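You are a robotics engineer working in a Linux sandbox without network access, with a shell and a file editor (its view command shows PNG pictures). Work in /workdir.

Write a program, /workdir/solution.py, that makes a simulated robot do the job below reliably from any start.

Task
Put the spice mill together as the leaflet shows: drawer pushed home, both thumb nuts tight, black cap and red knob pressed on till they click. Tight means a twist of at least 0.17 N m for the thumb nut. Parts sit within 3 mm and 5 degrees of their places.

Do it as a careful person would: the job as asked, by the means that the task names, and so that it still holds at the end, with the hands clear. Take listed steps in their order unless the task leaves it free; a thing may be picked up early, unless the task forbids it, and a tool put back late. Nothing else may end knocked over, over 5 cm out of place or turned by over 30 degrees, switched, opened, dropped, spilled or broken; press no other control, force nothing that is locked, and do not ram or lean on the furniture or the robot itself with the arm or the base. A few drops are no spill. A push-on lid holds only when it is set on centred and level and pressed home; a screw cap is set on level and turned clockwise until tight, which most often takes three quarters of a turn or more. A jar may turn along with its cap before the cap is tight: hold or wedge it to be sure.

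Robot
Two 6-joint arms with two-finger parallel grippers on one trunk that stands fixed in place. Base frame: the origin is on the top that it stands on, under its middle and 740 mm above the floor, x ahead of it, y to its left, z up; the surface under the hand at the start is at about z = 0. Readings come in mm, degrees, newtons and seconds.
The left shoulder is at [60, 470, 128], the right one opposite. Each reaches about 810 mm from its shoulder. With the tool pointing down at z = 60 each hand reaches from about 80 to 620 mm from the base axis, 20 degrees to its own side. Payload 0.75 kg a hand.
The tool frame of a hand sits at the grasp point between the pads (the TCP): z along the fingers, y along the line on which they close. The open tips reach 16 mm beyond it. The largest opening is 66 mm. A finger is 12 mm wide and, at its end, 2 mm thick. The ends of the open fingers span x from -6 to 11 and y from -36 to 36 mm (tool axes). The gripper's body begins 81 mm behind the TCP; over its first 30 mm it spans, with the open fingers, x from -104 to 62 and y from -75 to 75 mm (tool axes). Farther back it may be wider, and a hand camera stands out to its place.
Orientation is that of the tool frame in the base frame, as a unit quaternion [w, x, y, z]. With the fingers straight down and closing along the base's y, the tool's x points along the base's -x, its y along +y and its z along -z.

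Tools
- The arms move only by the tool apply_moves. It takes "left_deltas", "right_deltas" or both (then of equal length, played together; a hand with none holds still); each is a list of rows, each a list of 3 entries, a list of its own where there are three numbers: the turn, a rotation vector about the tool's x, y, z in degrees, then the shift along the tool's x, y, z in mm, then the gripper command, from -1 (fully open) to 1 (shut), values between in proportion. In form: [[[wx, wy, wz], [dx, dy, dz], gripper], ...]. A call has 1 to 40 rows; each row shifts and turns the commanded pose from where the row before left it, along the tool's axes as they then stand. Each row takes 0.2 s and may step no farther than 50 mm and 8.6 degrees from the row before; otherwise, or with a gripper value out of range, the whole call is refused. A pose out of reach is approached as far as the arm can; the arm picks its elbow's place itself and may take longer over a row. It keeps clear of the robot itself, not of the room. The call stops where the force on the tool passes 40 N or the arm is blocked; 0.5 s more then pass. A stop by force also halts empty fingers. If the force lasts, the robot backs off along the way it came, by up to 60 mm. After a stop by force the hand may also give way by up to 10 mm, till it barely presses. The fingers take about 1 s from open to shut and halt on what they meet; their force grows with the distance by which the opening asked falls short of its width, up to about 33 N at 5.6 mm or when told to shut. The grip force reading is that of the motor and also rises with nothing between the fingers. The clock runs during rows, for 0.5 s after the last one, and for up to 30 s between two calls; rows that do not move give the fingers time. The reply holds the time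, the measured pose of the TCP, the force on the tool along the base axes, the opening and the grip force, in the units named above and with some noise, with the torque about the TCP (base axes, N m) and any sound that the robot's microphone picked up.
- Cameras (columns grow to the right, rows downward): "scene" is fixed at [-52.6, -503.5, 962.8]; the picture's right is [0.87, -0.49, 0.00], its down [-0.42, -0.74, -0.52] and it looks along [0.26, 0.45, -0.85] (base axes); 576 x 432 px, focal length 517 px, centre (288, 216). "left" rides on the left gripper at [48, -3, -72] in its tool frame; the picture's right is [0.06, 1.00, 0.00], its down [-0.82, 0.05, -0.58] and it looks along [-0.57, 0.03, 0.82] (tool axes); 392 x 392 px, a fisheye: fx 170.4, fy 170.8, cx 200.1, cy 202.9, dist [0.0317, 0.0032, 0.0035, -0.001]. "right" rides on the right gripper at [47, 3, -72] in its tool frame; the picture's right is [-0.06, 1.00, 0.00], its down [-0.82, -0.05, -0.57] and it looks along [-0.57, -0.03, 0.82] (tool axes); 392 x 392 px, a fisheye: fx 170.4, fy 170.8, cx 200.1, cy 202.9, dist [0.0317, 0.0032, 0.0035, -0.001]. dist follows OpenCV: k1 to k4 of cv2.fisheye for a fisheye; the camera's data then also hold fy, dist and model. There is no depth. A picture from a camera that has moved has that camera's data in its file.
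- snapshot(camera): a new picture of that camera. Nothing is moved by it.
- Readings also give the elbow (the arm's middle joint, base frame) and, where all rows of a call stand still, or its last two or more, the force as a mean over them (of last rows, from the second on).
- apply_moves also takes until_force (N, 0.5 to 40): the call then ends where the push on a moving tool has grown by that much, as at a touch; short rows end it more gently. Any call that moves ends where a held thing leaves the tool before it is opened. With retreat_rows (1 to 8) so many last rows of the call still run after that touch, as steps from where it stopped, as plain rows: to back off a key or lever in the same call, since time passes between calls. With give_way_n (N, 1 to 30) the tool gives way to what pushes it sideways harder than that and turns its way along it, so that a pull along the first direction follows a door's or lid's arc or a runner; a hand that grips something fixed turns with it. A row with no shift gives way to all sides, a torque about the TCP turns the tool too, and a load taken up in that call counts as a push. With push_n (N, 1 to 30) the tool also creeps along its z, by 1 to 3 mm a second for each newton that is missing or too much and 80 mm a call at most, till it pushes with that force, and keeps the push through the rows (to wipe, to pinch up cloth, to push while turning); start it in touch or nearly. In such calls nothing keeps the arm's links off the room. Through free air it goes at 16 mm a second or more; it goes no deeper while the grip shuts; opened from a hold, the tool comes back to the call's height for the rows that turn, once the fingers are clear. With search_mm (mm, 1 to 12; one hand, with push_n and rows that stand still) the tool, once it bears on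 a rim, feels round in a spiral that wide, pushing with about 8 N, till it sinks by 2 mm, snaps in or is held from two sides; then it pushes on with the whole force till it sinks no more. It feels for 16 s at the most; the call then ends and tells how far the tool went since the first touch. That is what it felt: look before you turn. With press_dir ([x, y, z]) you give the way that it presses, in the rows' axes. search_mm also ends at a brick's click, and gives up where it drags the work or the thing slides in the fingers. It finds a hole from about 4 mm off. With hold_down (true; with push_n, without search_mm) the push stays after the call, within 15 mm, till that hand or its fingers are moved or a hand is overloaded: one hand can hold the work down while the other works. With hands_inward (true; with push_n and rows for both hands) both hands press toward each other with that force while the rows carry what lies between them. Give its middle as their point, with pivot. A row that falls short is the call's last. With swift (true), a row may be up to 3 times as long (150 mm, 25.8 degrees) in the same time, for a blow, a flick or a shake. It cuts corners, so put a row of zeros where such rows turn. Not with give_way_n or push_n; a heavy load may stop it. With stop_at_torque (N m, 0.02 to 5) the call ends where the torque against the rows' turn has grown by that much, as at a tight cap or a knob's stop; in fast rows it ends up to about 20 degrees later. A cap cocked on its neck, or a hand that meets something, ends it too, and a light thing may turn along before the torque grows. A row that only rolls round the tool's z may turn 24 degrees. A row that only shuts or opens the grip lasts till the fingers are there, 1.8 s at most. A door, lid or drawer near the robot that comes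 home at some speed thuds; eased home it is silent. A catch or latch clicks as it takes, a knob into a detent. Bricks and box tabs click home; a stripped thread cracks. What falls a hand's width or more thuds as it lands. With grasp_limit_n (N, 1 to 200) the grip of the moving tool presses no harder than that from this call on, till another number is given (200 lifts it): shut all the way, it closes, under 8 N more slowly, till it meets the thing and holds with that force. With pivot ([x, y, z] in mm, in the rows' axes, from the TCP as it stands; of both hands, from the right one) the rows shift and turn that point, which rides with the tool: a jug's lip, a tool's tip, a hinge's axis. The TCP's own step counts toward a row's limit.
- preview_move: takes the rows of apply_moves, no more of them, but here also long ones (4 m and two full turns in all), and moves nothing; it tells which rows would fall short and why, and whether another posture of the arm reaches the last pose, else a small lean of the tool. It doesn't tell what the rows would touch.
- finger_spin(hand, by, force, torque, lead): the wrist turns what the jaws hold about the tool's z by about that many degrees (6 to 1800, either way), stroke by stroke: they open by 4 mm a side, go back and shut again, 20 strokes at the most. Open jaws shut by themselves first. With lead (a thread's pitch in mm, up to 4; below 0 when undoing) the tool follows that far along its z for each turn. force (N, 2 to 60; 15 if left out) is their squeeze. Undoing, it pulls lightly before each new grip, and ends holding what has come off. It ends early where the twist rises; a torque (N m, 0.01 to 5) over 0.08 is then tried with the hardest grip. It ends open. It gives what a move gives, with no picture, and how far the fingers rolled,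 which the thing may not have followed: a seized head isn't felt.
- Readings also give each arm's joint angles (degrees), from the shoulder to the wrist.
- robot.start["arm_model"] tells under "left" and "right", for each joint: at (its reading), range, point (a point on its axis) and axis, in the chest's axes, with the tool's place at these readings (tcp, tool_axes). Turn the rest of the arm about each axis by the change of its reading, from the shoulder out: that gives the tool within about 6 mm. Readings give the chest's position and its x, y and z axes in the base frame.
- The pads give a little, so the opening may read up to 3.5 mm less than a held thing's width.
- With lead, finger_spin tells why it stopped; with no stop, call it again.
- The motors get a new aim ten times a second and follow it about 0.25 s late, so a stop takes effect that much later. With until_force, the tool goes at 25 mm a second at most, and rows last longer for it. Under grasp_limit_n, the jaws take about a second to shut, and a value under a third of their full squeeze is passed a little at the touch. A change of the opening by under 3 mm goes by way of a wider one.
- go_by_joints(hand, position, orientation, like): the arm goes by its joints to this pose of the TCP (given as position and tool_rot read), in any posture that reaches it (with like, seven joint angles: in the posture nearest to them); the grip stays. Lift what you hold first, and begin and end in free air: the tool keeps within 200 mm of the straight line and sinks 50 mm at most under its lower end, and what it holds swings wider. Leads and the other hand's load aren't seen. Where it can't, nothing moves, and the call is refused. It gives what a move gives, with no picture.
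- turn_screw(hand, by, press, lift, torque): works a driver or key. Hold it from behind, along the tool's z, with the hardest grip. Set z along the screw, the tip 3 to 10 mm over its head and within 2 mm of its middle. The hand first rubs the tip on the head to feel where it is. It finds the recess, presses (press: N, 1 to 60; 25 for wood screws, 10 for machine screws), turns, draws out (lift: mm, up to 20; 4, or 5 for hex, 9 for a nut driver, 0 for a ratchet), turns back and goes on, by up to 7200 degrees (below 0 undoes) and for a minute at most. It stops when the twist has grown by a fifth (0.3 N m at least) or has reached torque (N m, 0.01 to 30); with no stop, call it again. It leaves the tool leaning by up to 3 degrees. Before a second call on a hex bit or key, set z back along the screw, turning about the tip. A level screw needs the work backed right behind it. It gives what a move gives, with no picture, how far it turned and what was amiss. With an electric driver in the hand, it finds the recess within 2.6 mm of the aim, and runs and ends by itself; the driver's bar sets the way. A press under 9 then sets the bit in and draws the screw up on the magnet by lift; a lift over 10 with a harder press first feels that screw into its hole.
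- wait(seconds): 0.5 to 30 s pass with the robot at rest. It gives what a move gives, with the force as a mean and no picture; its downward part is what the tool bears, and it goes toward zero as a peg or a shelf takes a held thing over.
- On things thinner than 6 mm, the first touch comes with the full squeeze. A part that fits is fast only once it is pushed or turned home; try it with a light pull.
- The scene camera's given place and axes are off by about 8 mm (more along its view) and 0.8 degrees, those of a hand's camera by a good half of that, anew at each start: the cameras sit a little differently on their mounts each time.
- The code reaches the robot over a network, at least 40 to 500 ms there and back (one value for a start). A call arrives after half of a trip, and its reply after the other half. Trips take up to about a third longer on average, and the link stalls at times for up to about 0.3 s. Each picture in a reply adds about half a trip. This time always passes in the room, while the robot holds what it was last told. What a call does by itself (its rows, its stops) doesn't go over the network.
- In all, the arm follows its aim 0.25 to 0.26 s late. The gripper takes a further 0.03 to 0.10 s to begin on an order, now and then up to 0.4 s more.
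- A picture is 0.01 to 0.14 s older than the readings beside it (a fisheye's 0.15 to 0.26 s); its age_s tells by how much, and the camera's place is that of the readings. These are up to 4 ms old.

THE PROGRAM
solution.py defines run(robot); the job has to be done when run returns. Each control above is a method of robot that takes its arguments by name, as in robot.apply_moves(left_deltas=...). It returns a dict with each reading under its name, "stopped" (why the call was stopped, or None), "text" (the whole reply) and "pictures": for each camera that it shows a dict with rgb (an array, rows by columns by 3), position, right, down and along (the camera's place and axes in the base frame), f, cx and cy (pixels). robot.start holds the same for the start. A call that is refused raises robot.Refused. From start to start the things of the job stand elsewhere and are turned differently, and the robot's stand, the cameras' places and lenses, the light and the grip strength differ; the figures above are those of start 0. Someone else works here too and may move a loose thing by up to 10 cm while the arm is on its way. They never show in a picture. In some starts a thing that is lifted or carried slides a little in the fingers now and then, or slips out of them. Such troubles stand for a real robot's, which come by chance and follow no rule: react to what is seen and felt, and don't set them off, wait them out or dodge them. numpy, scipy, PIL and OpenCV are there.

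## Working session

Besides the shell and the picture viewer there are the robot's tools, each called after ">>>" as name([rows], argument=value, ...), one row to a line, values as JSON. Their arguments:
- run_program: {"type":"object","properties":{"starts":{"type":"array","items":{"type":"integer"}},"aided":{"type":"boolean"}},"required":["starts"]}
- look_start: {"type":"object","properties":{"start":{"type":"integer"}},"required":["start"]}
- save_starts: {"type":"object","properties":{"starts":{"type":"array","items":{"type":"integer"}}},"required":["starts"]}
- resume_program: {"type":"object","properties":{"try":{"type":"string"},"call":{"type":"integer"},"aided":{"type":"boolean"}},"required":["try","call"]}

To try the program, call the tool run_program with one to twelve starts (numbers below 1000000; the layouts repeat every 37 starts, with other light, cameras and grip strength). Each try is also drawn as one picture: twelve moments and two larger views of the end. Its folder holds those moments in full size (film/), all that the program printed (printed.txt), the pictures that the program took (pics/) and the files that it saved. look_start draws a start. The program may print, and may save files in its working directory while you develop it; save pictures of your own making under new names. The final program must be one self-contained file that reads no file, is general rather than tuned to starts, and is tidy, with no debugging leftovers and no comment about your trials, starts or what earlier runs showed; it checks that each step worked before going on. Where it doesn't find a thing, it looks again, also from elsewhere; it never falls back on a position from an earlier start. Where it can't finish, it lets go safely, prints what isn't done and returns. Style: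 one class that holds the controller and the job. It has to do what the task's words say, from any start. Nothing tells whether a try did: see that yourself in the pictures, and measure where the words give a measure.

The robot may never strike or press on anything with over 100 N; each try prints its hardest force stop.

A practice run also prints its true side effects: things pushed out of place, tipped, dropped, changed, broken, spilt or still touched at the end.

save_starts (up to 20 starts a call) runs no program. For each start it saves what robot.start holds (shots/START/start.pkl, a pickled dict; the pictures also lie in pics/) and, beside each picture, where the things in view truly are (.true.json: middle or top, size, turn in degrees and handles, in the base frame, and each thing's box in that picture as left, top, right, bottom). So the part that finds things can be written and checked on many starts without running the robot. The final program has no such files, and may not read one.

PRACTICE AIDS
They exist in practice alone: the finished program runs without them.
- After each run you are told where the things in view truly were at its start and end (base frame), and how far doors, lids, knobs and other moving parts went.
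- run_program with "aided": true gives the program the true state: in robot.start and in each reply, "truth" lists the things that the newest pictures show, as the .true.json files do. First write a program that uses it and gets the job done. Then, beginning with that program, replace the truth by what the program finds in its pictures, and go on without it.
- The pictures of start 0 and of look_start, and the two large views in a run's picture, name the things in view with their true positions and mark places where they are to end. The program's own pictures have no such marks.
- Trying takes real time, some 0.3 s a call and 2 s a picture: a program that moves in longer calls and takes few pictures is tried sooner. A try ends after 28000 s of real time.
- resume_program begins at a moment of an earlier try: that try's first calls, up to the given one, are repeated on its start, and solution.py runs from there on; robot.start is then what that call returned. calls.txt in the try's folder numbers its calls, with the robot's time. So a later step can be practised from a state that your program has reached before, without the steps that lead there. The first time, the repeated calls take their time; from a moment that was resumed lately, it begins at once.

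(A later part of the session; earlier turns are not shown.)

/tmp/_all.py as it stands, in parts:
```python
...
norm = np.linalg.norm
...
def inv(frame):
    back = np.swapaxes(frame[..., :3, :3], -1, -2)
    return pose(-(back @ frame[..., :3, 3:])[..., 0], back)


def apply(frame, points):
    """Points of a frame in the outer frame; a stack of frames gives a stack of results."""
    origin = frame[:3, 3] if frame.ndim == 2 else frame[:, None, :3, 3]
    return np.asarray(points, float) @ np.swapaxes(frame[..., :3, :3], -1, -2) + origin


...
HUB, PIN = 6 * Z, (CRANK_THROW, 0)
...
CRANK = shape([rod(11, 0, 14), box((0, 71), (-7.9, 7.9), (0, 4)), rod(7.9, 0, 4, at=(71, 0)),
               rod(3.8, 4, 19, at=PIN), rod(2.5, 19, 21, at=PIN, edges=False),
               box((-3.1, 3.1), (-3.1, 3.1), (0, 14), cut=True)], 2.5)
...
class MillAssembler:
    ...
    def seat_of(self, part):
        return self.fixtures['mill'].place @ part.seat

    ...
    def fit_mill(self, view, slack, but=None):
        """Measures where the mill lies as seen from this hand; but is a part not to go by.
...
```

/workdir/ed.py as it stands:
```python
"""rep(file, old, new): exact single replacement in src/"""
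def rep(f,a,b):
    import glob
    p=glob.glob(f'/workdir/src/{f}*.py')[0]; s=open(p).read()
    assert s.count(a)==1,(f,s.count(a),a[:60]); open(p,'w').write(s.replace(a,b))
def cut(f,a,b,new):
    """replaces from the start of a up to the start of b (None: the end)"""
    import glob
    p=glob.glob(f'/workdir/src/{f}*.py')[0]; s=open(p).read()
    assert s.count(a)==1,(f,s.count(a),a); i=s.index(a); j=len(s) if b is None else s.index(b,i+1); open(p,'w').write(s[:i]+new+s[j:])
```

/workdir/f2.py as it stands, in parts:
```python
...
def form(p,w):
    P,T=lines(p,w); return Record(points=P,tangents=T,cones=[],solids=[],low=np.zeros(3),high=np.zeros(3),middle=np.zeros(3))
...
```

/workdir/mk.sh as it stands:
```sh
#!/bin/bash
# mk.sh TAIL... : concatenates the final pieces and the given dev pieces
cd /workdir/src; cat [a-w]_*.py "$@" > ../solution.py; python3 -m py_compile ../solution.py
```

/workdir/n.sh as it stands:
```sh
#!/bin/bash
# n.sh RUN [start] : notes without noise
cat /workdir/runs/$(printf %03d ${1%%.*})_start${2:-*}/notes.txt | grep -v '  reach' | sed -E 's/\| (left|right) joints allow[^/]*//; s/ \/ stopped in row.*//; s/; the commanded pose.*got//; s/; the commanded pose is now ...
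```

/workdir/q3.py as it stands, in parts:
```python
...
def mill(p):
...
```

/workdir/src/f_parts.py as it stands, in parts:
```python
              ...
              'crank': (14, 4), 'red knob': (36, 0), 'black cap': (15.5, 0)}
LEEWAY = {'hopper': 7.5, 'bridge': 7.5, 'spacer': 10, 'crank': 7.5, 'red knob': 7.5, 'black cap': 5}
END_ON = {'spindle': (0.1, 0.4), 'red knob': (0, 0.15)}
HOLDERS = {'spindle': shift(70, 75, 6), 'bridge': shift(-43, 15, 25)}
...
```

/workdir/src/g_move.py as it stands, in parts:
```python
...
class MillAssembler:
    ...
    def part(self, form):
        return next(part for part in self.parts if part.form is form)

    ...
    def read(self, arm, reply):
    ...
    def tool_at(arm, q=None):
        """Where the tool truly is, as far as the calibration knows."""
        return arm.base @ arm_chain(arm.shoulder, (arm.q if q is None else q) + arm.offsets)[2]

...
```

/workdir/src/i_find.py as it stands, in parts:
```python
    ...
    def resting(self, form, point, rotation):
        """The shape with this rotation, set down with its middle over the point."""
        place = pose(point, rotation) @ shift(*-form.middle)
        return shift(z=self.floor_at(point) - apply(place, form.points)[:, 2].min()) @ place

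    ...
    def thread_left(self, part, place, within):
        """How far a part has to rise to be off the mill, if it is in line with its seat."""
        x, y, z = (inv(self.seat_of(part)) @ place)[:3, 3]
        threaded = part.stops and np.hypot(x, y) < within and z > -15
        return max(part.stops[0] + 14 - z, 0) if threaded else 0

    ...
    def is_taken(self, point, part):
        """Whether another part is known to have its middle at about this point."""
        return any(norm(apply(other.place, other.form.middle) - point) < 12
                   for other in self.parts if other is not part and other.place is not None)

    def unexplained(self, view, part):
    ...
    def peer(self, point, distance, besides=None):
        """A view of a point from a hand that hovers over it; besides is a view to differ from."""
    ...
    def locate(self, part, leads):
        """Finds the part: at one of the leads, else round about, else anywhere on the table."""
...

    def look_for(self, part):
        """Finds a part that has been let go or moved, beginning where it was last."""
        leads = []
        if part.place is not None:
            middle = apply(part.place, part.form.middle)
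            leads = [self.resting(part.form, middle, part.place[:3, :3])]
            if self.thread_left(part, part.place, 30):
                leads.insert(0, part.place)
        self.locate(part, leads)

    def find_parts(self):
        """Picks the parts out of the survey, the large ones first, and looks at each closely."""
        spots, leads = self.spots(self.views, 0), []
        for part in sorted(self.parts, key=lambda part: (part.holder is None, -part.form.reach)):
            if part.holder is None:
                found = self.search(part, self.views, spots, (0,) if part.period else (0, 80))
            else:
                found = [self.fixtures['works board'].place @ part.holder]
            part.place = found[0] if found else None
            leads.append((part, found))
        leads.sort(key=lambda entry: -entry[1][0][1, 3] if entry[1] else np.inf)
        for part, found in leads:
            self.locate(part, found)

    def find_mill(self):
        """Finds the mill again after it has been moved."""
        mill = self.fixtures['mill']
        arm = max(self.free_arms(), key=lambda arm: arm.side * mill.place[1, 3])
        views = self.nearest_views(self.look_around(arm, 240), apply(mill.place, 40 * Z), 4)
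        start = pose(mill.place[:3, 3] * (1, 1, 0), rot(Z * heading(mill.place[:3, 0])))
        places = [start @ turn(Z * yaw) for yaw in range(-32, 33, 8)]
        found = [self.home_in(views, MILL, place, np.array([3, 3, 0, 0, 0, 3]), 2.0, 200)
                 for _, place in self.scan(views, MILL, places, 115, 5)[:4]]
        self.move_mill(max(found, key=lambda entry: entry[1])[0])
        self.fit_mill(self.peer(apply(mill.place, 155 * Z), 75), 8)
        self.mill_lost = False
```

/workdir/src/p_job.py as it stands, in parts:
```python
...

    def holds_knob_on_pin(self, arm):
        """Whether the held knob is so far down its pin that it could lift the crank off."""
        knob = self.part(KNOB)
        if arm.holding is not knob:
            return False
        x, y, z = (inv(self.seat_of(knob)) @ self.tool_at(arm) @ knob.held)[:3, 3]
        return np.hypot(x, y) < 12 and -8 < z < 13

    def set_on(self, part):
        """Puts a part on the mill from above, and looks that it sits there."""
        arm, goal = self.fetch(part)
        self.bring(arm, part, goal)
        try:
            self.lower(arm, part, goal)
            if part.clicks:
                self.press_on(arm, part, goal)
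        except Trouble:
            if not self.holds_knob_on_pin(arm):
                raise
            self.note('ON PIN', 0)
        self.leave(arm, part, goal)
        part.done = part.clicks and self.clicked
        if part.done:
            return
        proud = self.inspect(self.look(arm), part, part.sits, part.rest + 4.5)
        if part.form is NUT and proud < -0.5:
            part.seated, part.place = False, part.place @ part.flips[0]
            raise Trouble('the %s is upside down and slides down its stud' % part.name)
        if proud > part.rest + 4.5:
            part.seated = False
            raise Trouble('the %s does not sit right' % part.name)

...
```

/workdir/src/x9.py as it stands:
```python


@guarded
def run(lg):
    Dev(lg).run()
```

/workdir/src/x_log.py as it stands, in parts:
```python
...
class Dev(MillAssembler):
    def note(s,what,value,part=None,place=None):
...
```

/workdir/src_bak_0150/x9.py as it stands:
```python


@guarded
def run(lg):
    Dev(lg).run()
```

>>> resume_program(try="048_start141", call=298, aided=true)

```text
start 141: the program ran to its end; ended at 1532 s after 481 calls; force stops 2, the hardest at 40 N; side effects: none; picture: runs/049_start141/film.png
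truly, at the start (base frame, mm): spice mill body middle [329.0, 57.0, 74.0], turned -58.0 degrees; mill drawer middle [275.0, 287.0, 35.0], turned -1.0 degrees; ring burr middle [238.0, 460.0, 13.0], turned 3.0 degrees; burr spindle middle [415.0, 242.0, 67.0], turned -87.0 degrees; copper hopper middle [468.0, 452.0, 23.0], turned 163.0 degrees; mill bridge middle [350.0, 352.0, 29.0], turned -87.0 degrees; spacer collar middle [259.0, -119.0, 9.0], turned -101.0 degrees; mill crank middle [460.0, -164.0, 16.0], turned -106.0 degrees; thumb nut middle [179.0, 57.0, 7.0], turned -135.0 degrees; thumb nut middle [477.0, -56.0, 7.0], turned -158.0 degrees; spindle cap middle [204.0, -321.0, 8.0], turned -93.0 degrees; crank knob middle [394.0, -98.0, 18.0], turned 130.0 degrees; mill works board middle [337.0, 308.0, 12.0], turned -87.0 degrees; spice mill leaflet middle [605.0, 30.0, 133.0], turned -90.0 degrees; mill crank board middle [372.0, -271.0, 5.0], turned -85.0 degrees
truly, at the end (base frame, mm): spice mill body middle [297.0, 81.0, 74.0], turned -67.0 degrees; mill drawer middle [307.0, 85.0, 33.0], turned -67.0 degrees; ring burr middle [322.0, 92.0, 80.0], turned 114.0 degrees; burr spindle middle [322.0, 92.0, 117.0], turned -160.0 degrees; copper hopper middle [323.0, 92.0, 104.0], turned -36.0 degrees; mill bridge middle [322.0, 93.0, 132.0], turned 113.0 degrees; spacer collar middle [259.0, -119.0, 9.0], turned -101.0 degrees; mill crank middle [337.0, -148.0, 17.0], turned -54.0 degrees; thumb nut middle [306.0, 131.0, 148.0], turned 106.0 degrees; thumb nut middle [477.0, -56.0, 7.0], turned -158.0 degrees; spindle cap middle [204.0, -321.0, 8.0], turned -93.0 degrees; crank knob middle [394.0, -98.0, 18.0], turned 130.0 degrees; mill crank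 board middle [372.0, -271.0, 5.0], turned -85.0 degrees; label feeder middle [271.0, 620.0, 38.0], turned -90.0 degrees; mill works board middle [337.0, 308.0, 12.0], turned -87.0 degrees; lemon curd jar middle [30.0, 675.0, 26.0], turned -90.0 degrees
CRASH
```

```bash
cd /workdir; W=200 ./n.sh 49 141 | head -120
```

```text
===== bridge
260 p0 596s bridge first 0.42 @[367.4 78.2 150.2] t5.0 err[10. 2. 0.] T19 y-1
262 p1 600s bridge second 0.53 @[367.2 77.8 151.8] t16.4 err[10. 2. 2.] T19 y-0
262 p1 600s plan 3.15 left True 10.00
265 p2 607s bridge check 0.39 @[367. 77.7 152.1] t16.3 err[10. 2. 2.] T19 y-1
269 p3 612s bridge check 0.36 @[366.2 78.5 152.1] t19.2 err[9. 3. 2.] T19 y-0
273 p4 618s bridge check 0.36 @[366.2 77.1 151.3] t18.6 err[9. 1. 1.] T19 y-0
277 p5 624s bridge check 0.34 @[365.9 79.3 152.2] t16.2 err[9. 3. 2.] T19 y-0
278 p5 627s close_in [0.01 0.54 1.75]
279 p5 628s close_in [ 0.01 0.3 -0.97]
281 p6 630s bridge check 0.34 @[365.5 79.6 152.2] t16.9 err[9. 4. 2.] T19 y0
282 p6 632s bridge shut 21.90 @[365.5 79.6 152.2] t16.9 err[9. 4. 2.] T19 y0
284 p7 634s bridge held 0.37 held[ 1.6 0.3 10.2] ax[-10.6 0.9] true[ -2.4 8.2 191. ] y-180 t18
286 p8 638s bridge measure 0.39 0.35 [-4.65 -0.75 67.57] [ 0.11 -0.59 -0.02] held[ 1.6 0.2 10.3] ax[-10.5 0.5] true[ 2.8 1.4 197. ] y-180 t2
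290 p9 643s bridge measure 0.38 0.36 [1.94 3.1 2.6 ] [-1.05 0.16 0.02] held[ 1.5 0.2 10.2] ax[-10.7 0.5] true[ -2.2 1. 183. ] y-180 t2
294 p10 649s bridge measure 0.38 0.34 [-1.33 -2.34 -0.76] [ 0.39 -0.38 -0.1 ] held[ 1.6 0.2 10.3] ax[-10.6 0.4] true[ -0.1 4.4 181. ] y-180 t3
298 p11 655s bridge measure 0.37 0.37 [1.66 1.25 1.21] [-0.51 0.69 -0.27] held[ 1.6 0.2 10.2] ax[-10.6 0.3] true[ -1.2 2.7 181. ] y179 t3
300 p12 659s bridge measure 0.30 0.29 [-0.91 0.99 11.19] [ 0.79 -1.43 -0.04] held[ 1.5 0.1 10.3] ax[-11.9 0.3] true[ -0. 0.8 141. ] y-180 t3
 call 301 {'push_n': 8, 'search_mm': 3} STOP r2: it sank and bears again, or is held from two sides / the left tool went since the first touch: [2.1, -3.6, -6.9]
303 p13 679s wide 0.16 0.34 0.34
303 p13 679s bridge measure 0.34 0.32 [0.75 0.03 0.61] [ 1.91 -0.65 -0.17] held[ 6.1 -0.1 2.7] ax[-11.7 0.4] true[ -0. 0.8 132. ] y-180 t0
307 p14 685s bridge inspect 0.38 [ 1.12 0.16 1.56 0.52 0.86 -0.07] true[ -0. 0.8 132. ] y-180 t0
CHECKPOINT 5 307
===== thumb nut
307 p14 685s plan 1.07 left True -0.00
310 p15 693s thumb nut check 0.44 @[190. 57.6 5.9] t5.0 err[11. 1. -1.] T0
318 p16 704s thumb nut check 0.47 @[190.2 57.2 5.9] t4.2 err[11. 0. -1.] T0
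319 p16 706s close_in [-1. 0.18 -0.18]
321 p17 708s thumb nut check 0.49 @[190.1 57.5 6.3] t3.3 err[11. 0. -1.] T0
322 p17 710s thumb nut shut 23.80 @[190.1 57.5 6.3] t3.3 err[11. 0. -1.] T0
324 p18 712s thumb nut held 0.55 held[ 3. -0. 10.] ax[-2.4 0.3] 
326 p19 716s wide 0.30 0.40 0.49
326 p19 716s thumb nut measure 0.40 0.35 [-4.19 1.8 28.63] [0.21 4.14 0.41] held[4.2 0. 8.2] ax[-6.4 0.4] true[-45.6 3.3 168. ] y-145 t0
330 p20 722s wide 0.33 0.33 0.49
330 p20 722s thumb nut measure 0.33 0.35 [0.35 0.03 1.36] [-0.26 0.26 0.15] held[ 4.2 -0.1 8.1] ax[-6.8 0.5] true[-42.2 1.2 156. ] y-145 t5
 call 331 {'until_force': np.float64(9.695830113341714)} STOP r4: FORCE
332 p21 725s wide 0.33 0.34 0.49
332 p21 725s thumb nut measure 0.33 0.34 [ 0.98 -0.64 2.72] [ 0.46 0.2 -0.1 ] held[ 4.1 -0. 6.5] ax[-7.2 0.5] true[-41.3 0.7 148. ] y-160 t0
 call 333 {'push_n': 8, 'search_mm': 3} STOP r2: it sank and bears again, or is held from two sides / the left tool went since the first touch: [0.9, -1.5, -4.3]
335 p22 740s wide 0.27 0.39 0.49
335 p22 740s thumb nut measure 0.39 0.32 [-1.1 -1. 3.99] [-1.38 4.34 -0.13] held[ 6.1 -0.1 0.3] ax[-11.8 2. ] true[-41.3 0.7 148. ] y-160 t0
337 p23 743s thumb nut measure 0.50 0.30 [-1.1 -0.81 3.87] [-0.24 2.3 -0.33] held[ 5.8 0. -0. ] ax[-14.3 2.2] true[-41.3 0.7 148. ] y-160 t0
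 call 338 {'push_n': 8, 'search_mm': 3} / the left tool went since the first touch: [0.2, 0.5, -0.5]
340 p24 762s thumb nut measure 0.50 0.31 [-1.34 -0.62 3.67] [ 0.27 1.85 -0.22] held[ 5.4 -0.2 -0.8] ax[-17. 2.2] true[-41.3 0.7 148. ] y-161 t0
342 p25 764s thumb nut measure 0.46 0.30 [-2.19 -0.66 3.3 ] [-0.03 1.54 -0.24] held[ 5.3 -0.2 -1. ] ax[-18.7 2.4] true[-41.3 0.7 148. ] y-161 t0
 call 343 {'push_n': 8, 'search_mm': 3} / the left tool went since the first touch: [0.2, 0.6, -3.3]
345 p26 784s thumb nut measure 0.45 0.28 [-1.73 -0.62 3.4 ] [-0.28 1.11 0.96] held[ 3.5 -0.4 -3.9] ax[-21.4 2. ] true[-41.3 0.7 148. ] y-158 t0
345 p26 784s TROUBLE the thumb nut does not go down
===== thumb nut
349 p27 789s thumb nut measure 0.53 0.30 [-4.04 -0.44 8.77] [0.13 1.48 0.02] held[ 4.7 -0.4 -2. ] ax[-23.9 1.6] true[-39.6 -0.4 153. ] y-158 t2
 call 351 {} STOP r2: the force on the tool passed its limit at 40 N (the readings are from after the stop) / stops so far: 1, the hardest at 40 N
351 p27 793s TROUBLE the left hand met something
===== thumb nut
355 p28 797s thumb nut measure 0.36 0.33 [-4.49 -0.85 7.61] [-0.43 0.22 2.3 ] held[ 4. -0.3 -2. ] ax[-31.9 1.9] true[-25.7 0. 167. ] y-160 t12
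 call 358 {} STOP r2: the force on the tool passed its limit at 40 N (the readings are from after the stop) / stops so far: 2, the hardest at 40 N
358 p28 803s TROUBLE the left hand met something
 call 361 {} STOP r9: the held thing left the tool / stops so far: 2, the hardest at 40 N
361 p28 811s TROUBLE the thumb nut slipped out of the fingers
===== thumb nut
367 p29 820s thumb nut first -0.03 @[268.2 0.9 25.8] t79.1 err[ -38. -130. -122.] T0
373 p32 834s thumb nut first 0.04 @[390.6 203.2 28.5] t66.2 err[ 85. 72. -119.] T0
375 p33 838s thumb nut first 0.07 @[270.1 67.4 27.3] t107.4 err[ -36. -64. -121.] T0
377 p34 846s thumb nut second -0.10 @[269. 62.4 20.1] t47.4 err[ -37. -69. -128.] T0
380 p35 855s thumb nut first 0.16 @[ 434.9 -174.5 23. ] t90.6 err[ -42. -119. 16.] T0
382 p36 862s thumb nut second 0.03 @[ 442.2 -179.3 19.6] t68.3 err[ -35. -123. 13.] T0
419 p53 926s thumb nut first 0.07 @[359.4 332.3 32.4] t106.8 err[ 53. 201. -116.] T0
421 p54 933s thumb nut second 0.02 @[359.4 335.7 34.6] t75.8 err[ 53. 205. -113.] T0
424 p55 943s thumb nut first 0.09 @[ 448. -179.5 13. ] t90.8 err[ -29. -123. 6.] T0
426 p56 948s thumb nut second 0.05 @[ 449.6 -179.6 19.2] t107.2 err[ -27. -124. 12.] T0
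429 p57 956s thumb nut first 0.06 @[358.7 329.8 25.2] t102.1 err[ 53. 199. -123.] T0
431 p58 962s thumb nut second 0.05 @[358.9 327.6 25.1] t88.7 err[ 53. 197. -123.] T0
431 p58 962s TROUBLE the thumb nut is nowhere to be seen
===== thumb nut
469 p75 1026s thumb nut first 0.05 @[357.6 328.7 27.3] t83.8 err[ 52. 198. -121.] T0
472 p76 1034s thumb nut first 0.16 @[ 311.7 -365.9 22.8] t76.9 err[-165. -310. 16.] T0
474 p77 1040s thumb nut second 0.00 @[ 325.7 -365.8 12.6] t58.0 err[-151. -310. 6.] T0
476 p78 1044s thumb nut first 0.02 @[ 445.2 -177.8 10.7] t120.1 err[ -32. -122. 4.] T0
476 p78 1044s TROUBLE the thumb nut is nowhere to be seen
===== thumb nut
515 p95 1111s thumb nut first 0.05 @[358. 328.8 25.4] t82.3 err[ 52. 198. -123.] T0
518 p96 1119s thumb nut first 0.24 @[ 486.4 -125.2 -1.1] t162.3 err[ 9. -69. -8.] T0
520 p97 1125s thumb nut second 0.14 @[ 480.6 -130.5 5.4] t19.5 err[ 4. -75. -2.] T0
522 p98 1129s thumb nut first -0.01 @[ 442.1 -178.6 9.3] t20.7 err[ -35. -123. 2.] T0
522 p98 1129s TROUBLE the thumb nut is nowhere to be seen
===== thumb nut
561 p115 1194s thumb nut first 0.07 @[357.9 330.3 28.6] t101.3 err[ 52. 199. -119.] T0
563 p116 1199s thumb nut second 0.04 @[352.7 329.3 26.3] t96.9 err[ 47. 198. -122.] T0
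566 p117 1208s thumb nut first 0.15 @[ 321.4 -368.5 18.6] t95.5 err[-156. -312. 12.] T0
568 p118 1215s thumb nut second 0.00 @[ 325.3 -365.8 14.3] t31.2 err[-152. -310. 7.] T0
570 p119 1218s thumb nut first -0.02 @[ 457.1 -209. 11.3] t89.2 err[ -20. -153. 4.] T0
570 p119 1218s TROUBLE the thumb nut is nowhere to be seen
===== thumb nut
609 p136 1285s thumb nut first 0.08 @[359.2 330.1 26.2] t108.7 err[ 53. 199. -122.] T0
611 p137 1292s thumb nut second 0.02 @[359. 335.4 26.4] t71.3 err[ 53. 204. -122.] T0
614 p138 1301s thumb nut first 0.29 @[ 483.5 -130.3 -2.1] t20.8 err[ 6. -74. -9.] T0
616 p139 1305s thumb nut second 0.28 @[ 484.5 -130.2 -4.2] t19.2 err[ 7. -74. -11.] T0
616 p139 1305s plan 12.27 right True 30.00
619 p140 1312s thumb nut check 0.22 @[ 481.1 -132. 6.6] t21.8 err[ 4. -76. -0.] T0
623 p141 1317s thumb nut check 0.22 @[ 482.8 -130.5 4.6] t21.5 err[ 6. -74. -2.] T0
627 p142 1323s thumb nut check 0.24 @[ 482.4 -129.8 4.4] t19.2 err[ 5. -74. -3.] T0
 call 628 {'until_force': 35} / stops so far: 2, the hardest at 40 N
628 p142 1326s close_in [-0.75 0.94 2.47]
 call 629 {'until_force': 15} / stops so far: 2, the hardest at 40 N
629 p142 1327s close_in [-0.26 1.29 2.1 ]
 call 630 {'until_force': 15} / stops so far: 2, the hardest at 40 N
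630 p142 1329s close_in [1.39 0.75 1.87]
632 p143 1330s thumb nut check 0.21 @[ 483.3 -129.3 4.5] t19.9 err[ 6. -73. -3.] T0
633 p143 1332s thumb nut shut 20.70 @[ 483.3 -129.3 4.5] t19.9 err[ 6. -73. -3.] T0
635 p144 1334s thumb nut held 0.18 held[ 4.4 -0.1 14.2] ax[-29.1 -3.1] true[-42.5 0.3 148. ] y173 t0
637 p145 1340s TROUBLE the mill is not where it was
===== thumb nut
671 p156 1402s thumb nut first 0.14 @[ 323. -116.9 -7.6] t152.4 err[-154. -61. -15.] T0
673 p157 1408s thumb nut second 0.13 @[ 329.1 -122.1 7.1] t16.5 err[-148. -66. 0.] T0
679 p160 1423s thumb nut first 0.08 @[ 369.9 -181.3 22.4] t147.0 err[-107. -125. 15.] T0
681 p161 1429s thumb nut second 0.04 @[ 368.1 -173.6 13.3] t53.8 err[-109. -118. 6.] T0
683 p162 1433s thumb nut first 0.01 @[ 366.4 -175.6 16.1] t76.2 err[-111. -120. 9.] T0
720 p179 1494s thumb nut first 0.06 @[358.3 330.3 26.7] t101.7 err[ 52. 199. -121.] T0
722 p180 1498s thumb nut second 0.04 @[352.9 329.3 25.5] t97.4 err[ 47. 198. -122.] T0
725 p181 1505s thumb nut first 0.12 @[ 388.8 -181.3 22.4] t77.1 err[ -88. -125. 15.] T0
727 p182 1510s thumb nut second 0.08 @[ 390. -180. 17.4] t76.8 err[ -87. -124. 10.] T0
```

```bash
cd /workdir && cat > /tmp/s.py <<'EOF'
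import re,glob,collections,numpy as np
D=[];U=[]
for f in sorted(glob.glob('/workdir/runs/0[34]*/notes.txt')):
    if int(f.split('/')[-2][:3])<38: continue
    L=open(f).read().split('\n'); after=False; n=0
    for l in L:
        if 'thumb nut held' in l or '=====' in l: n=0
        if l.strip().startswith('call') and ('until_force' in l and 'np.float' in l or 'search_mm' in l): after=True; n+=1; continue
        m=re.match(r'\d+ p\d+ \d+s thumb nut measure \S+ \S+ \[(.*?)\] \[(.*?)\] held\[(.*?)\].*?true\[(.*?)\]',l)
        if m:
            miss=np.array(m[1].split(),float); ts=[np.array(t.split(),float) for t in re.findall(r'true\[(.*?)\]',l)]
            t=max(ts,key=lambda t:t[2]); h=np.array(m[3].split(),float)
            if n and miss[2]<11 and t[2]>140: (D if t[2]<=149 else U).append((miss[2],t[2],n,h[2],f.split('/')[-2][:3]+'.'+f.split('/')[-2][9:]))
d=np.array([x[0] for x in D]); print(len(D),np.percentile(d,[0,5,50,90,95,99,100]).round(1)); print([(x[0],x[2],x[4]) for x in D if x[0]>2.8])
print(len(U),sorted((x[0],x[1],x[2],x[4]) for x in U))
EOF
python3 /tmp/s.py; cat src/m_screw.py
```

```text
95 [-2.2 -1.   0.9  3.2  3.9 10.8 11. ]
[(np.float64(3.14), 1, '039.20'), (np.float64(10.21), 1, '041.22'), (np.float64(10.95), 2, '041.22'), (np.float64(10.78), 3, '041.22'), (np.float64(3.76), 1, '045.39'), (np.float64(5.89), 1, '048.134'), (np.float64(3.99), 2, '049.141'), (np.float64(3.87), 3, '049.141'), (np.float64(3.67), 4, '049.141'), (np.float64(3.3), 5, '049.141'), (np.float64(3.4), 6, '049.141')]
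42 [(np.float64(-2.32), np.float64(150.0), 2, '038.8'), (np.float64(-0.35), np.float64(153.0), 1, '045.51'), (np.float64(0.17), np.float64(151.0), 1, '043.35'), (np.float64(0.84), np.float64(154.0), 1, '045.41'), (np.float64(1.25), np.float64(153.0), 1, '045.51'), (np.float64(1.73), np.float64(150.0), 1, '041.5'), (np.float64(1.89), np.float64(151.0), 1, '043.33'), (np.float64(2.0), np.float64(153.0), 1, '047.132'), (np.float64(2.1), np.float64(151.0), 1, '044.38'), (np.float64(2.55), np.float64(151.0), 1, '042.32'), (np.float64(2.58), np.float64(150.0), 2, '045.51'), (np.float64(2.85), np.float64(152.0), 1, '044.43'), (np.float64(2.86), np.float64(154.0), 1, '043.35'), (np.float64(2.89), np.float64(150.0), 2, '045.51'), (np.float64(2.93), np.float64(153.0), 1, '041.12'), (np.float64(2.98), np.float64(150.0), 2, '045.51'), (np.float64(3.63), np.float64(151.0), 1, '041.8'), (np.float64(3.69), np.float64(151.0), 1, '043.36'), (np.float64(3.73), np.float64(153.0), 1, '044.46'), (np.float64(3.78), np.float64(153.0), 1, '038.11'), (np.float64(4.02), np.float64(154.0), 1, '044.47'), (np.float64(4.2), np.float64(152.0), 1, '041.24'), (np.float64(4.29), np.float64(151.0), 2, '047.132'), (np.float64(4.34), np.float64(153.0), 1, '038.18'), (np.float64(4.46), np.float64(153.0), 1, '044.37'), (np.float64(5.11), np.float64(153.0), 1, '043.33'), (np.float64(5.21), np.float64(153.0), 1, '044.40'), (np.float64(5.3), np.float64(153.0), 1, '044.43'), (np.float64(5.74), np.float64(155.0), 1, '038.8'), (np.float64(5.81), np.float64(153.0), 1, '045.41'), (np.float64(6.06), np.float64(153.0), 1, '039.25'), (np.float64(6.19), np.float64(154.0), 1, '042.30'), (np.float64(6.41), np.float64(153.0), 1, '043.35'), (np.float64(6.57), np.float64(155.0), 1, '042.30'), (np.float64(6.82), np.float64(154.0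), 1, '048.134'), (np.float64(6.98), np.float64(153.0), 1, '041.5'), (np.float64(7.09), np.float64(155.0), 1, '045.51'), (np.float64(7.17), np.float64(155.0), 1, '048.169'), (np.float64(7.26), np.float64(155.0), 1, '045.51'), (np.float64(7.48), np.float64(155.0), 1, '045.51'), (np.float64(7.93), np.float64(155.0), 1, '043.5'), (np.float64(9.4), np.float64(155.0), 1, '044.37')]

    # ------------------------------------------------------------ working on what is in place

    def stance_at(self, point, yaws, leans, opening, but, pads, sweep=0, back=None):
        """The arm and its pose in the mill's frame that put the pads best at a point of the mill.

        sweep is the roll that has to be free to either side; back is the way from the point to
        where the hand comes from, if that is not along the fingers.
        """
        mill = self.fixtures['mill'].place
        stances = [(yaw, lean) for lean in leans for yaw in yaws]
        tools = np.array([mill @ pose(point, hand_rotation(*stance)) @ shift(*-np.array(pads))
                          for stance in stances])
        backs = tools @ shift(z=-RUN_UP - 17) if back is None else pose(mill[:3, :3] @ back) @ tools
        options = []
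        for arm in self.free_arms():
            costs = self.posture_costs(arm, tools, backs, opening, but)
            for row in np.flatnonzero(np.isfinite(costs)):
                q = self.joints_for(arm, tools[row])
                rolled = q + np.outer(np.linspace(-sweep, sweep, 9), np.eye(6)[5])
                if np.abs(rolled[:, 5]).max() < 170:
                    gap = self.clearance(arm, rolled, opening, but).min() if sweep else 9
                    cost = (costs[row] + norm(q - arm.q) / 150 + 0.5 * max(6 - gap, 0) ** 2
                            + (sweep * stances[row][1] / 400) ** 2)
                    options.append((cost, arm, tools[row]))
        if not options:
            raise Trouble('no hand gets at the mill there')
        _, arm, tool = min(options, key=lambda option: option[0])
        self.note('stance', (_, arm.name, (inv(mill) @ tool)[:3, 2], (inv(mill) @ tool)[:3, 0]))
        return arm, inv(mill) @ tool

    def straddle(self, arm, stance, opening):
        """Brings the open fingers down to a stance in the mill's frame, checking by eye."""
        mill = self.fixtures['mill']
        self.take_turn(arm)
        self.set_opening(arm, opening)
        self.travel(arm, mill.place @ stance @ shift(z=-RUN_UP - 17))
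        self.fit_mill(self.look(arm), 5)
        for _ in range(3):
            self.reach(arm, mill.place @ stance @ shift(z=-17), (mill.place @ stance)[:3, 2], 1.0)
            self.fit_mill(self.look(arm), 2)
            miss = (inv(self.tool_at(arm)) @ mill.place @ stance)[:3, 3]
            self.note('straddle', miss)
            if norm(miss[:2]) < 1.2:
                break
        self.close_in(arm, mill.place @ stance)

    def roll(self, arm, opening, degrees, most, **options):
        """Sets the fingers, then turns the last joint alone."""
        count = int(np.ceil(abs(degrees) / most + 1e-6))
        reply = self.send(arm, [opening] + [turn(Z * degrees / count)] * count, **options)
        arm.aim = arm.q if reply['stopped'] else arm.aim + degrees * np.eye(6)[5]
        return reply

    def wind_back(self, arm, stance, degrees):
        """Turns the open fingers to so far before a stance, and undoes the hand's drift from it."""
        goal = self.line_to(arm, self.fixtures['mill'].place @ stance)[-1] - degrees * np.eye(6)[5]
        self.roll(arm, NUT_GAP, goal[5] - arm.q[5], 24)
        for share in (0.6, 0.8, 0.8):
            drift = (self.tool_at(arm) - self.tool_at(arm, goal))[:3, 3]
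            if norm(drift) > 2.7:
                self.follow(arm, [arm.q + share * (goal - arm.q)], 8)
                self.note('   recentre', (drift, (self.tool_at(arm) - self.tool_at(arm, goal))[:3, 3]))

    def stroke(self, arm, stance, degrees, most, **options):
        """Turns a nut by one stroke; says whether it was in the fingers, whether it resisted, and
        how far off its stance the hand has come."""
        self.wind_back(arm, stance, degrees / 2)
        reply = self.roll(arm, 0, degrees, most, **options)
        self.note('stroke', (degrees, bool(reply['stopped']), arm.width, (inv(self.fixtures['mill'].place @ stance) @ self.tool_at(arm))[:3, 3]))
        drift = (self.tool_at(arm) - self.fixtures['mill'].place @ stance)[:2, 3]
        return abs(arm.width - NUT_WIDTH) < 3, bool(reply['stopped']), norm(drift)

    def nut_height(self, arm, stance, nut):
        """Opens the fingers round a nut, and looks how high it stands over its seat."""
        self.relax(arm)
        if norm((self.tool_at(arm) - self.fixtures['mill'].place @ stance)[:3, 3]) > 10:
            self.set_opening(arm, NUT_GAP)
            self.lift(arm, 25)
            self.straddle(arm, stance, NUT_GAP)
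        self.wind_back(arm, stance, 0)
        if not self.fit_seated(self.look(arm), nut, nut.seat, 6):
            self.lift(arm)
            self.inspect(self.look(arm), nut, nut.seat)
            raise Trouble('the fingers came off the %s' % nut.name)
        return (nut.sits - nut.seat)[2, 3]

    def run_down(self, arm, stance, nut):
        """Spins a nut down its stud with long strokes and a light grip; gives the turn made."""
        turned = 0
        for count in range(32):
            held, stopped, drift = self.stroke(arm, stance, STROKE, 22, stop_at_torque=0.12,
                                               grasp_limit_n=12)
            turned += STROKE * (held and not stopped)
            due = stopped or turned >= THREAD_TURN
            if due or not held or drift > 5.5 or count % 5 == 0:
                if self.nut_height(arm, stance, nut) < NUT_DOWN and due:
                    return turned
        raise Trouble('the %s does not run down' % nut.name)

    def tighten(self, arm, stance, nut, turned):
        """Turns a nut with short strokes and the hardest grip, till it has resisted three times
        or the fingers have slid round it for turns after the thread's end."""
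        stops = 0
        for count in range(60):
            held, stopped, drift = self.stroke(arm, stance, 48, 3, stop_at_torque=0.25,
                                               grasp_limit_n=200)
            turned += 48 * (held and not stopped)
            if stopped or not held or drift > 5.5 or count % 8 == 7:
                stops += self.nut_height(arm, stance, nut) < NUT_DOWN + 0.5 and held and stopped
            if stops == 3 or turned > THREAD_TURN + 1000:
                return
        raise Trouble('the fingers do not stay on the %s' % nut.name)

    def screw_down(self, nut):
        arm, stance = self.stance_at(apply(nut.seat, 12 * Z), range(0, 360, 10), range(0, 17, 2),
                                     NUT_GAP, [nut], (1.5, 0, 10.5), STROKE / 2)
        self.straddle(arm, stance, NUT_GAP)
        self.tighten(arm, stance, nut, self.run_down(arm, stance, nut))
        self.relax(arm)
        self.set_opening(arm, NUT_GAP)
        self.glide(arm, self.tool_at(arm) @ shift(z=-30), 10)
        if self.inspect(self.look(arm), nut, nut.seat, NUT_DOWN) > NUT_DOWN:
            raise Trouble('the %s does not get tight' % nut.name)

    def pinch(self, point, yaws, opening, but, twist=0):
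        """Shuts the fingers round a point of the mill, which centres and squares what is there.

        They may then twist that round the spindle. Gives its width.
        """
        arm, stance = self.stance_at(point, yaws, LEANS, opening, but, (PAD_X, 0, PAD_Z))
        self.straddle(arm, stance, opening)
        self.set_opening(arm, 0)
        width = arm.width
        self.note('pinched', (arm.width, arm.force))
        if twist:
            self.glide(arm, self.fixtures['mill'].place @ turn(Z * twist) @ stance, 8)
            self.relax(arm)
        self.set_opening(arm, opening)
        self.glide(arm, self.tool_at(arm) @ shift(z=-30), 10)
        return width

    def right_spindle(self):
        """Stands the spindle upright by pinching its head, this way and that."""
        for first in (0, 90, 0):
            with suppress(Trouble):
                self.pinch(SPINDLE_SQUARE, first + np.array([-25, 0, 25, 155, 180, 205]), 40,
                           [self.part(SPINDLE)])

    def square_spindle(self):
        """Turns the spindle till the fingers lie flat on its square, in line with the mill."""
        for twist in (0, 30, 0, 30, 0):
            width = self.pinch(SPINDLE_SQUARE, range(-twist, 360 - twist, 90), 22,
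                               [self.part(SPINDLE)], twist)
            if twist == 0 and width < 5.4:
                return
```

```bash
cd /workdir && cat > /tmp/e.py <<'EOF'
from ed import *
rep('f_parts','''LEEWAY = {'hopper': 7.5, 'bridge': 7.5, 'spacer': 10, 'crank': 7.5, 'red knob': 7.5, 'black cap': 5}
''','''LEEWAY = {'hopper': 7.5, 'bridge': 7.5, 'thumb nut': 4.5, 'spacer': 10, 'crank': 7.5,
          'red knob': 7.5, 'black cap': 5}
CATCH = {'thumb nut': (6, 11.5), 'red knob': (12, 13), 'black cap': (6, 7)}
''')
cut('p_job','''    def holds_knob_on_pin''','''    def set_on''','''    def is_caught(self, arm, part):
        """Whether the held part is so far on that lifting it could take more along."""
        if arm.holding is not part or part.name not in CATCH:
            return False
        aside, over = CATCH[part.name]
        x, y, z = (inv(self.seat_of(part)) @ self.tool_at(arm) @ part.held)[:3, 3]
        return np.hypot(x, y) < aside and -8 < z < over

''')
rep('p_job','''            if not self.holds_knob_on_pin(arm):
                raise
            self.note('ON PIN', 0)
''','''            if not self.is_caught(arm, part):
                raise
            self.note('CAUGHT', 0)
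''')
cut('i_find','''    def look_for(self, part):''','''    def find_parts''','''    def look_for(self, part):
        """Finds a part that has been let go or moved, beginning where it was last."""
        if part.offers:
            self.check_mill()
        last = self.seat_of(part) if part.place is None else part.place
        fallen = self.resting(part.form, apply(last, part.form.middle), last[:3, :3])
        self.locate(part, [last, fallen] if self.thread_left(part, last, 30) else [fallen])

''')
rep('i_find','''    def find_mill(self):
''','''    def check_mill(self):
        self.fit_mill(self.peer(apply(self.fixtures['mill'].place, 155 * Z), 75), 8)

    def find_mill(self):
''')
rep('i_find','''        self.fit_mill(self.peer(apply(mill.place, 155 * Z), 75), 8)
        self.mill_lost = False''','''        self.check_mill()
        self.mill_lost = False''')
rep('i_find','''        """Whether another part is known to have its middle at about this point."""
        return any(norm(apply(other.place, other.form.middle) - point) < 12
                   for other in self.parts if other is not part and other.place is not None)
''','''        """Whether another part is known to have its middle, or its hub, at about this point."""
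        return any(norm(apply(other.place, spot) - point) < 12
                   for other in self.parts if other is not part and other.place is not None
                   for spot in [other.form.middle] + [HUB] * (other.form is CRANK))
''')
EOF
PYTHONPATH=. python3 /tmp/e.py; grep -n "offers" src/[a-w]_*.py; cat src/n_drawer.py | head -75
```

```text
src/f_parts.py:96:                      blanks=[], offers=[], rise=0, known_pitch=False, askew=False, lost=False,
src/i_find.py:247:        if part.offers:
src/k_pick.py:238:            costs += [2 * sum(angle(tool[:3, 1], way) < 25 for way in part.offers)
src/l_fit.py:63:        part.offers.append(self.tool_at(arm)[:3, 1])
src/p_job.py:114:        if form is BRIDGE and part.offers:

    # ------------------------------------------------------------ the drawer

    def clear_the_way(self, part):
        """Moves a part aside if it lies where the drawer has to pass."""
        self.put_aside()
        if part.lost:
            self.look_for(part)
        x, y, z = apply(inv(self.fixtures['mill'].place) @ part.place, part.form.points).T
        if np.any((np.abs(x) < 35) & (y > -190) & (y < -50) & (z > 16)):
            move = self.relay_move(part)
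            if np.isfinite(move.cost):
                self.pick(move.arm, part, move.grasp)
                self.set_down(move.arm, part, move.goal)

    def slide_in(self, drawer):
        """Slides the drawer into its slot, nose first, as far as the fingers have room."""
        arm, goal = self.fetch(drawer)
        entry = shift(0, -DRAWER_ENTRY, 0.8) @ turn(-2 * X, DRAWER_NOSE)
        self.travel(arm, self.tool_for(drawer, shift(0, -14, 36) @ entry))
        self.measure(arm, drawer, entry, 5)
        self.align(arm, drawer, entry, 1.0, DOWN_AND_IN, DRAWER_NOSE)
        for step in (shift(y=17) @ entry @ turn(X, DRAWER_NOSE), goal @ shift(z=0.8)):
            for _ in range(2):
                self.go_on(arm, self.tool_for(drawer, step))
                short = -self.measure(arm, drawer, step, 4)[1, 3]
                if short < 6:
                    break
            else:
                break
        if step[1, 3] - short < entry[1, 3] + 10:
            for back in (3, 10):
                self.relax(arm)
                self.glide(arm, self.tool_for(drawer, shift(y=-back) @ entry), 8)
            raise Trouble('the drawer does not go into its slot')
        self.leave(arm, drawer, shift(y=step[1, 3] - short))
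        self.inspect(self.look(arm), drawer, drawer.sits)

    def drawer_gap(self, drawer):
        """Looks how far the drawer stands out."""
        knob = apply(self.fixtures['mill'].place @ drawer.seat, DRAWER_KNOB)
        return self.inspect(self.peer(knob, 75), drawer, drawer.seat, reach=84)

    def push_stance(self, drawer, gap):
        """The arm and the stance that push the drawer in farthest, and the gap that is left."""
        for left in range(0, max(int(gap) - 8, 1), 12):
            with suppress(Trouble):
                return *self.stance_at(apply(drawer.seat, DRAWER_KNOB - (left + 5) * Y),
                                       range(0, 181, 15), LEANS, 0, [drawer], (PAD_X, 0, 6),
                                       back=(left - gap - 14) * Y), left
        raise Trouble('no hand gets at the drawer')

    def push_home(self, drawer):
        """Pushes on the drawer's knob with the shut fingers."""
        mill, gap, beyond = self.fixtures['mill'], (drawer.seat - drawer.sits)[1, 3], 3
        for _ in range(5):
            arm, stance, left = self.push_stance(drawer, gap)
            start = shift(y=left - gap - 9) @ stance
            self.take_turn(arm)
            self.set_opening(arm, 45)
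            self.travel(arm, mill.place @ shift(0, -12, 34) @ start)
            self.fit_mill(self.look(arm), 5)
            self.set_opening(arm, 0)
            self.reach(arm, mill.place @ start, mill.place[:3, :3] @ DOWN_AND_IN, 1.2)
            self.go_on(arm, mill.place @ shift(y=beyond * (left == 0)) @ stance)
            self.note('pushed', ((inv(mill.place @ stance) @ self.tool_at(arm))[:3, 3], arm.force))
            self.relax(arm)
            self.glide(arm, mill.place @ shift(0, -16, 16) @ stance, 10)
            drawer.sits = drawer.seat @ shift(y=-left)
            gap, beyond = self.drawer_gap(drawer), beyond + 3 * (left == 0)
            if gap < 2 and left == 0:
                return
        raise Trouble('the drawer does not go home')
```

```bash
cd /workdir && python3 final.py && cp solution.py final_0250.py && ./mk.sh x_log.py x9.py
```

```text
once: ['__init__']
2478 lines
```

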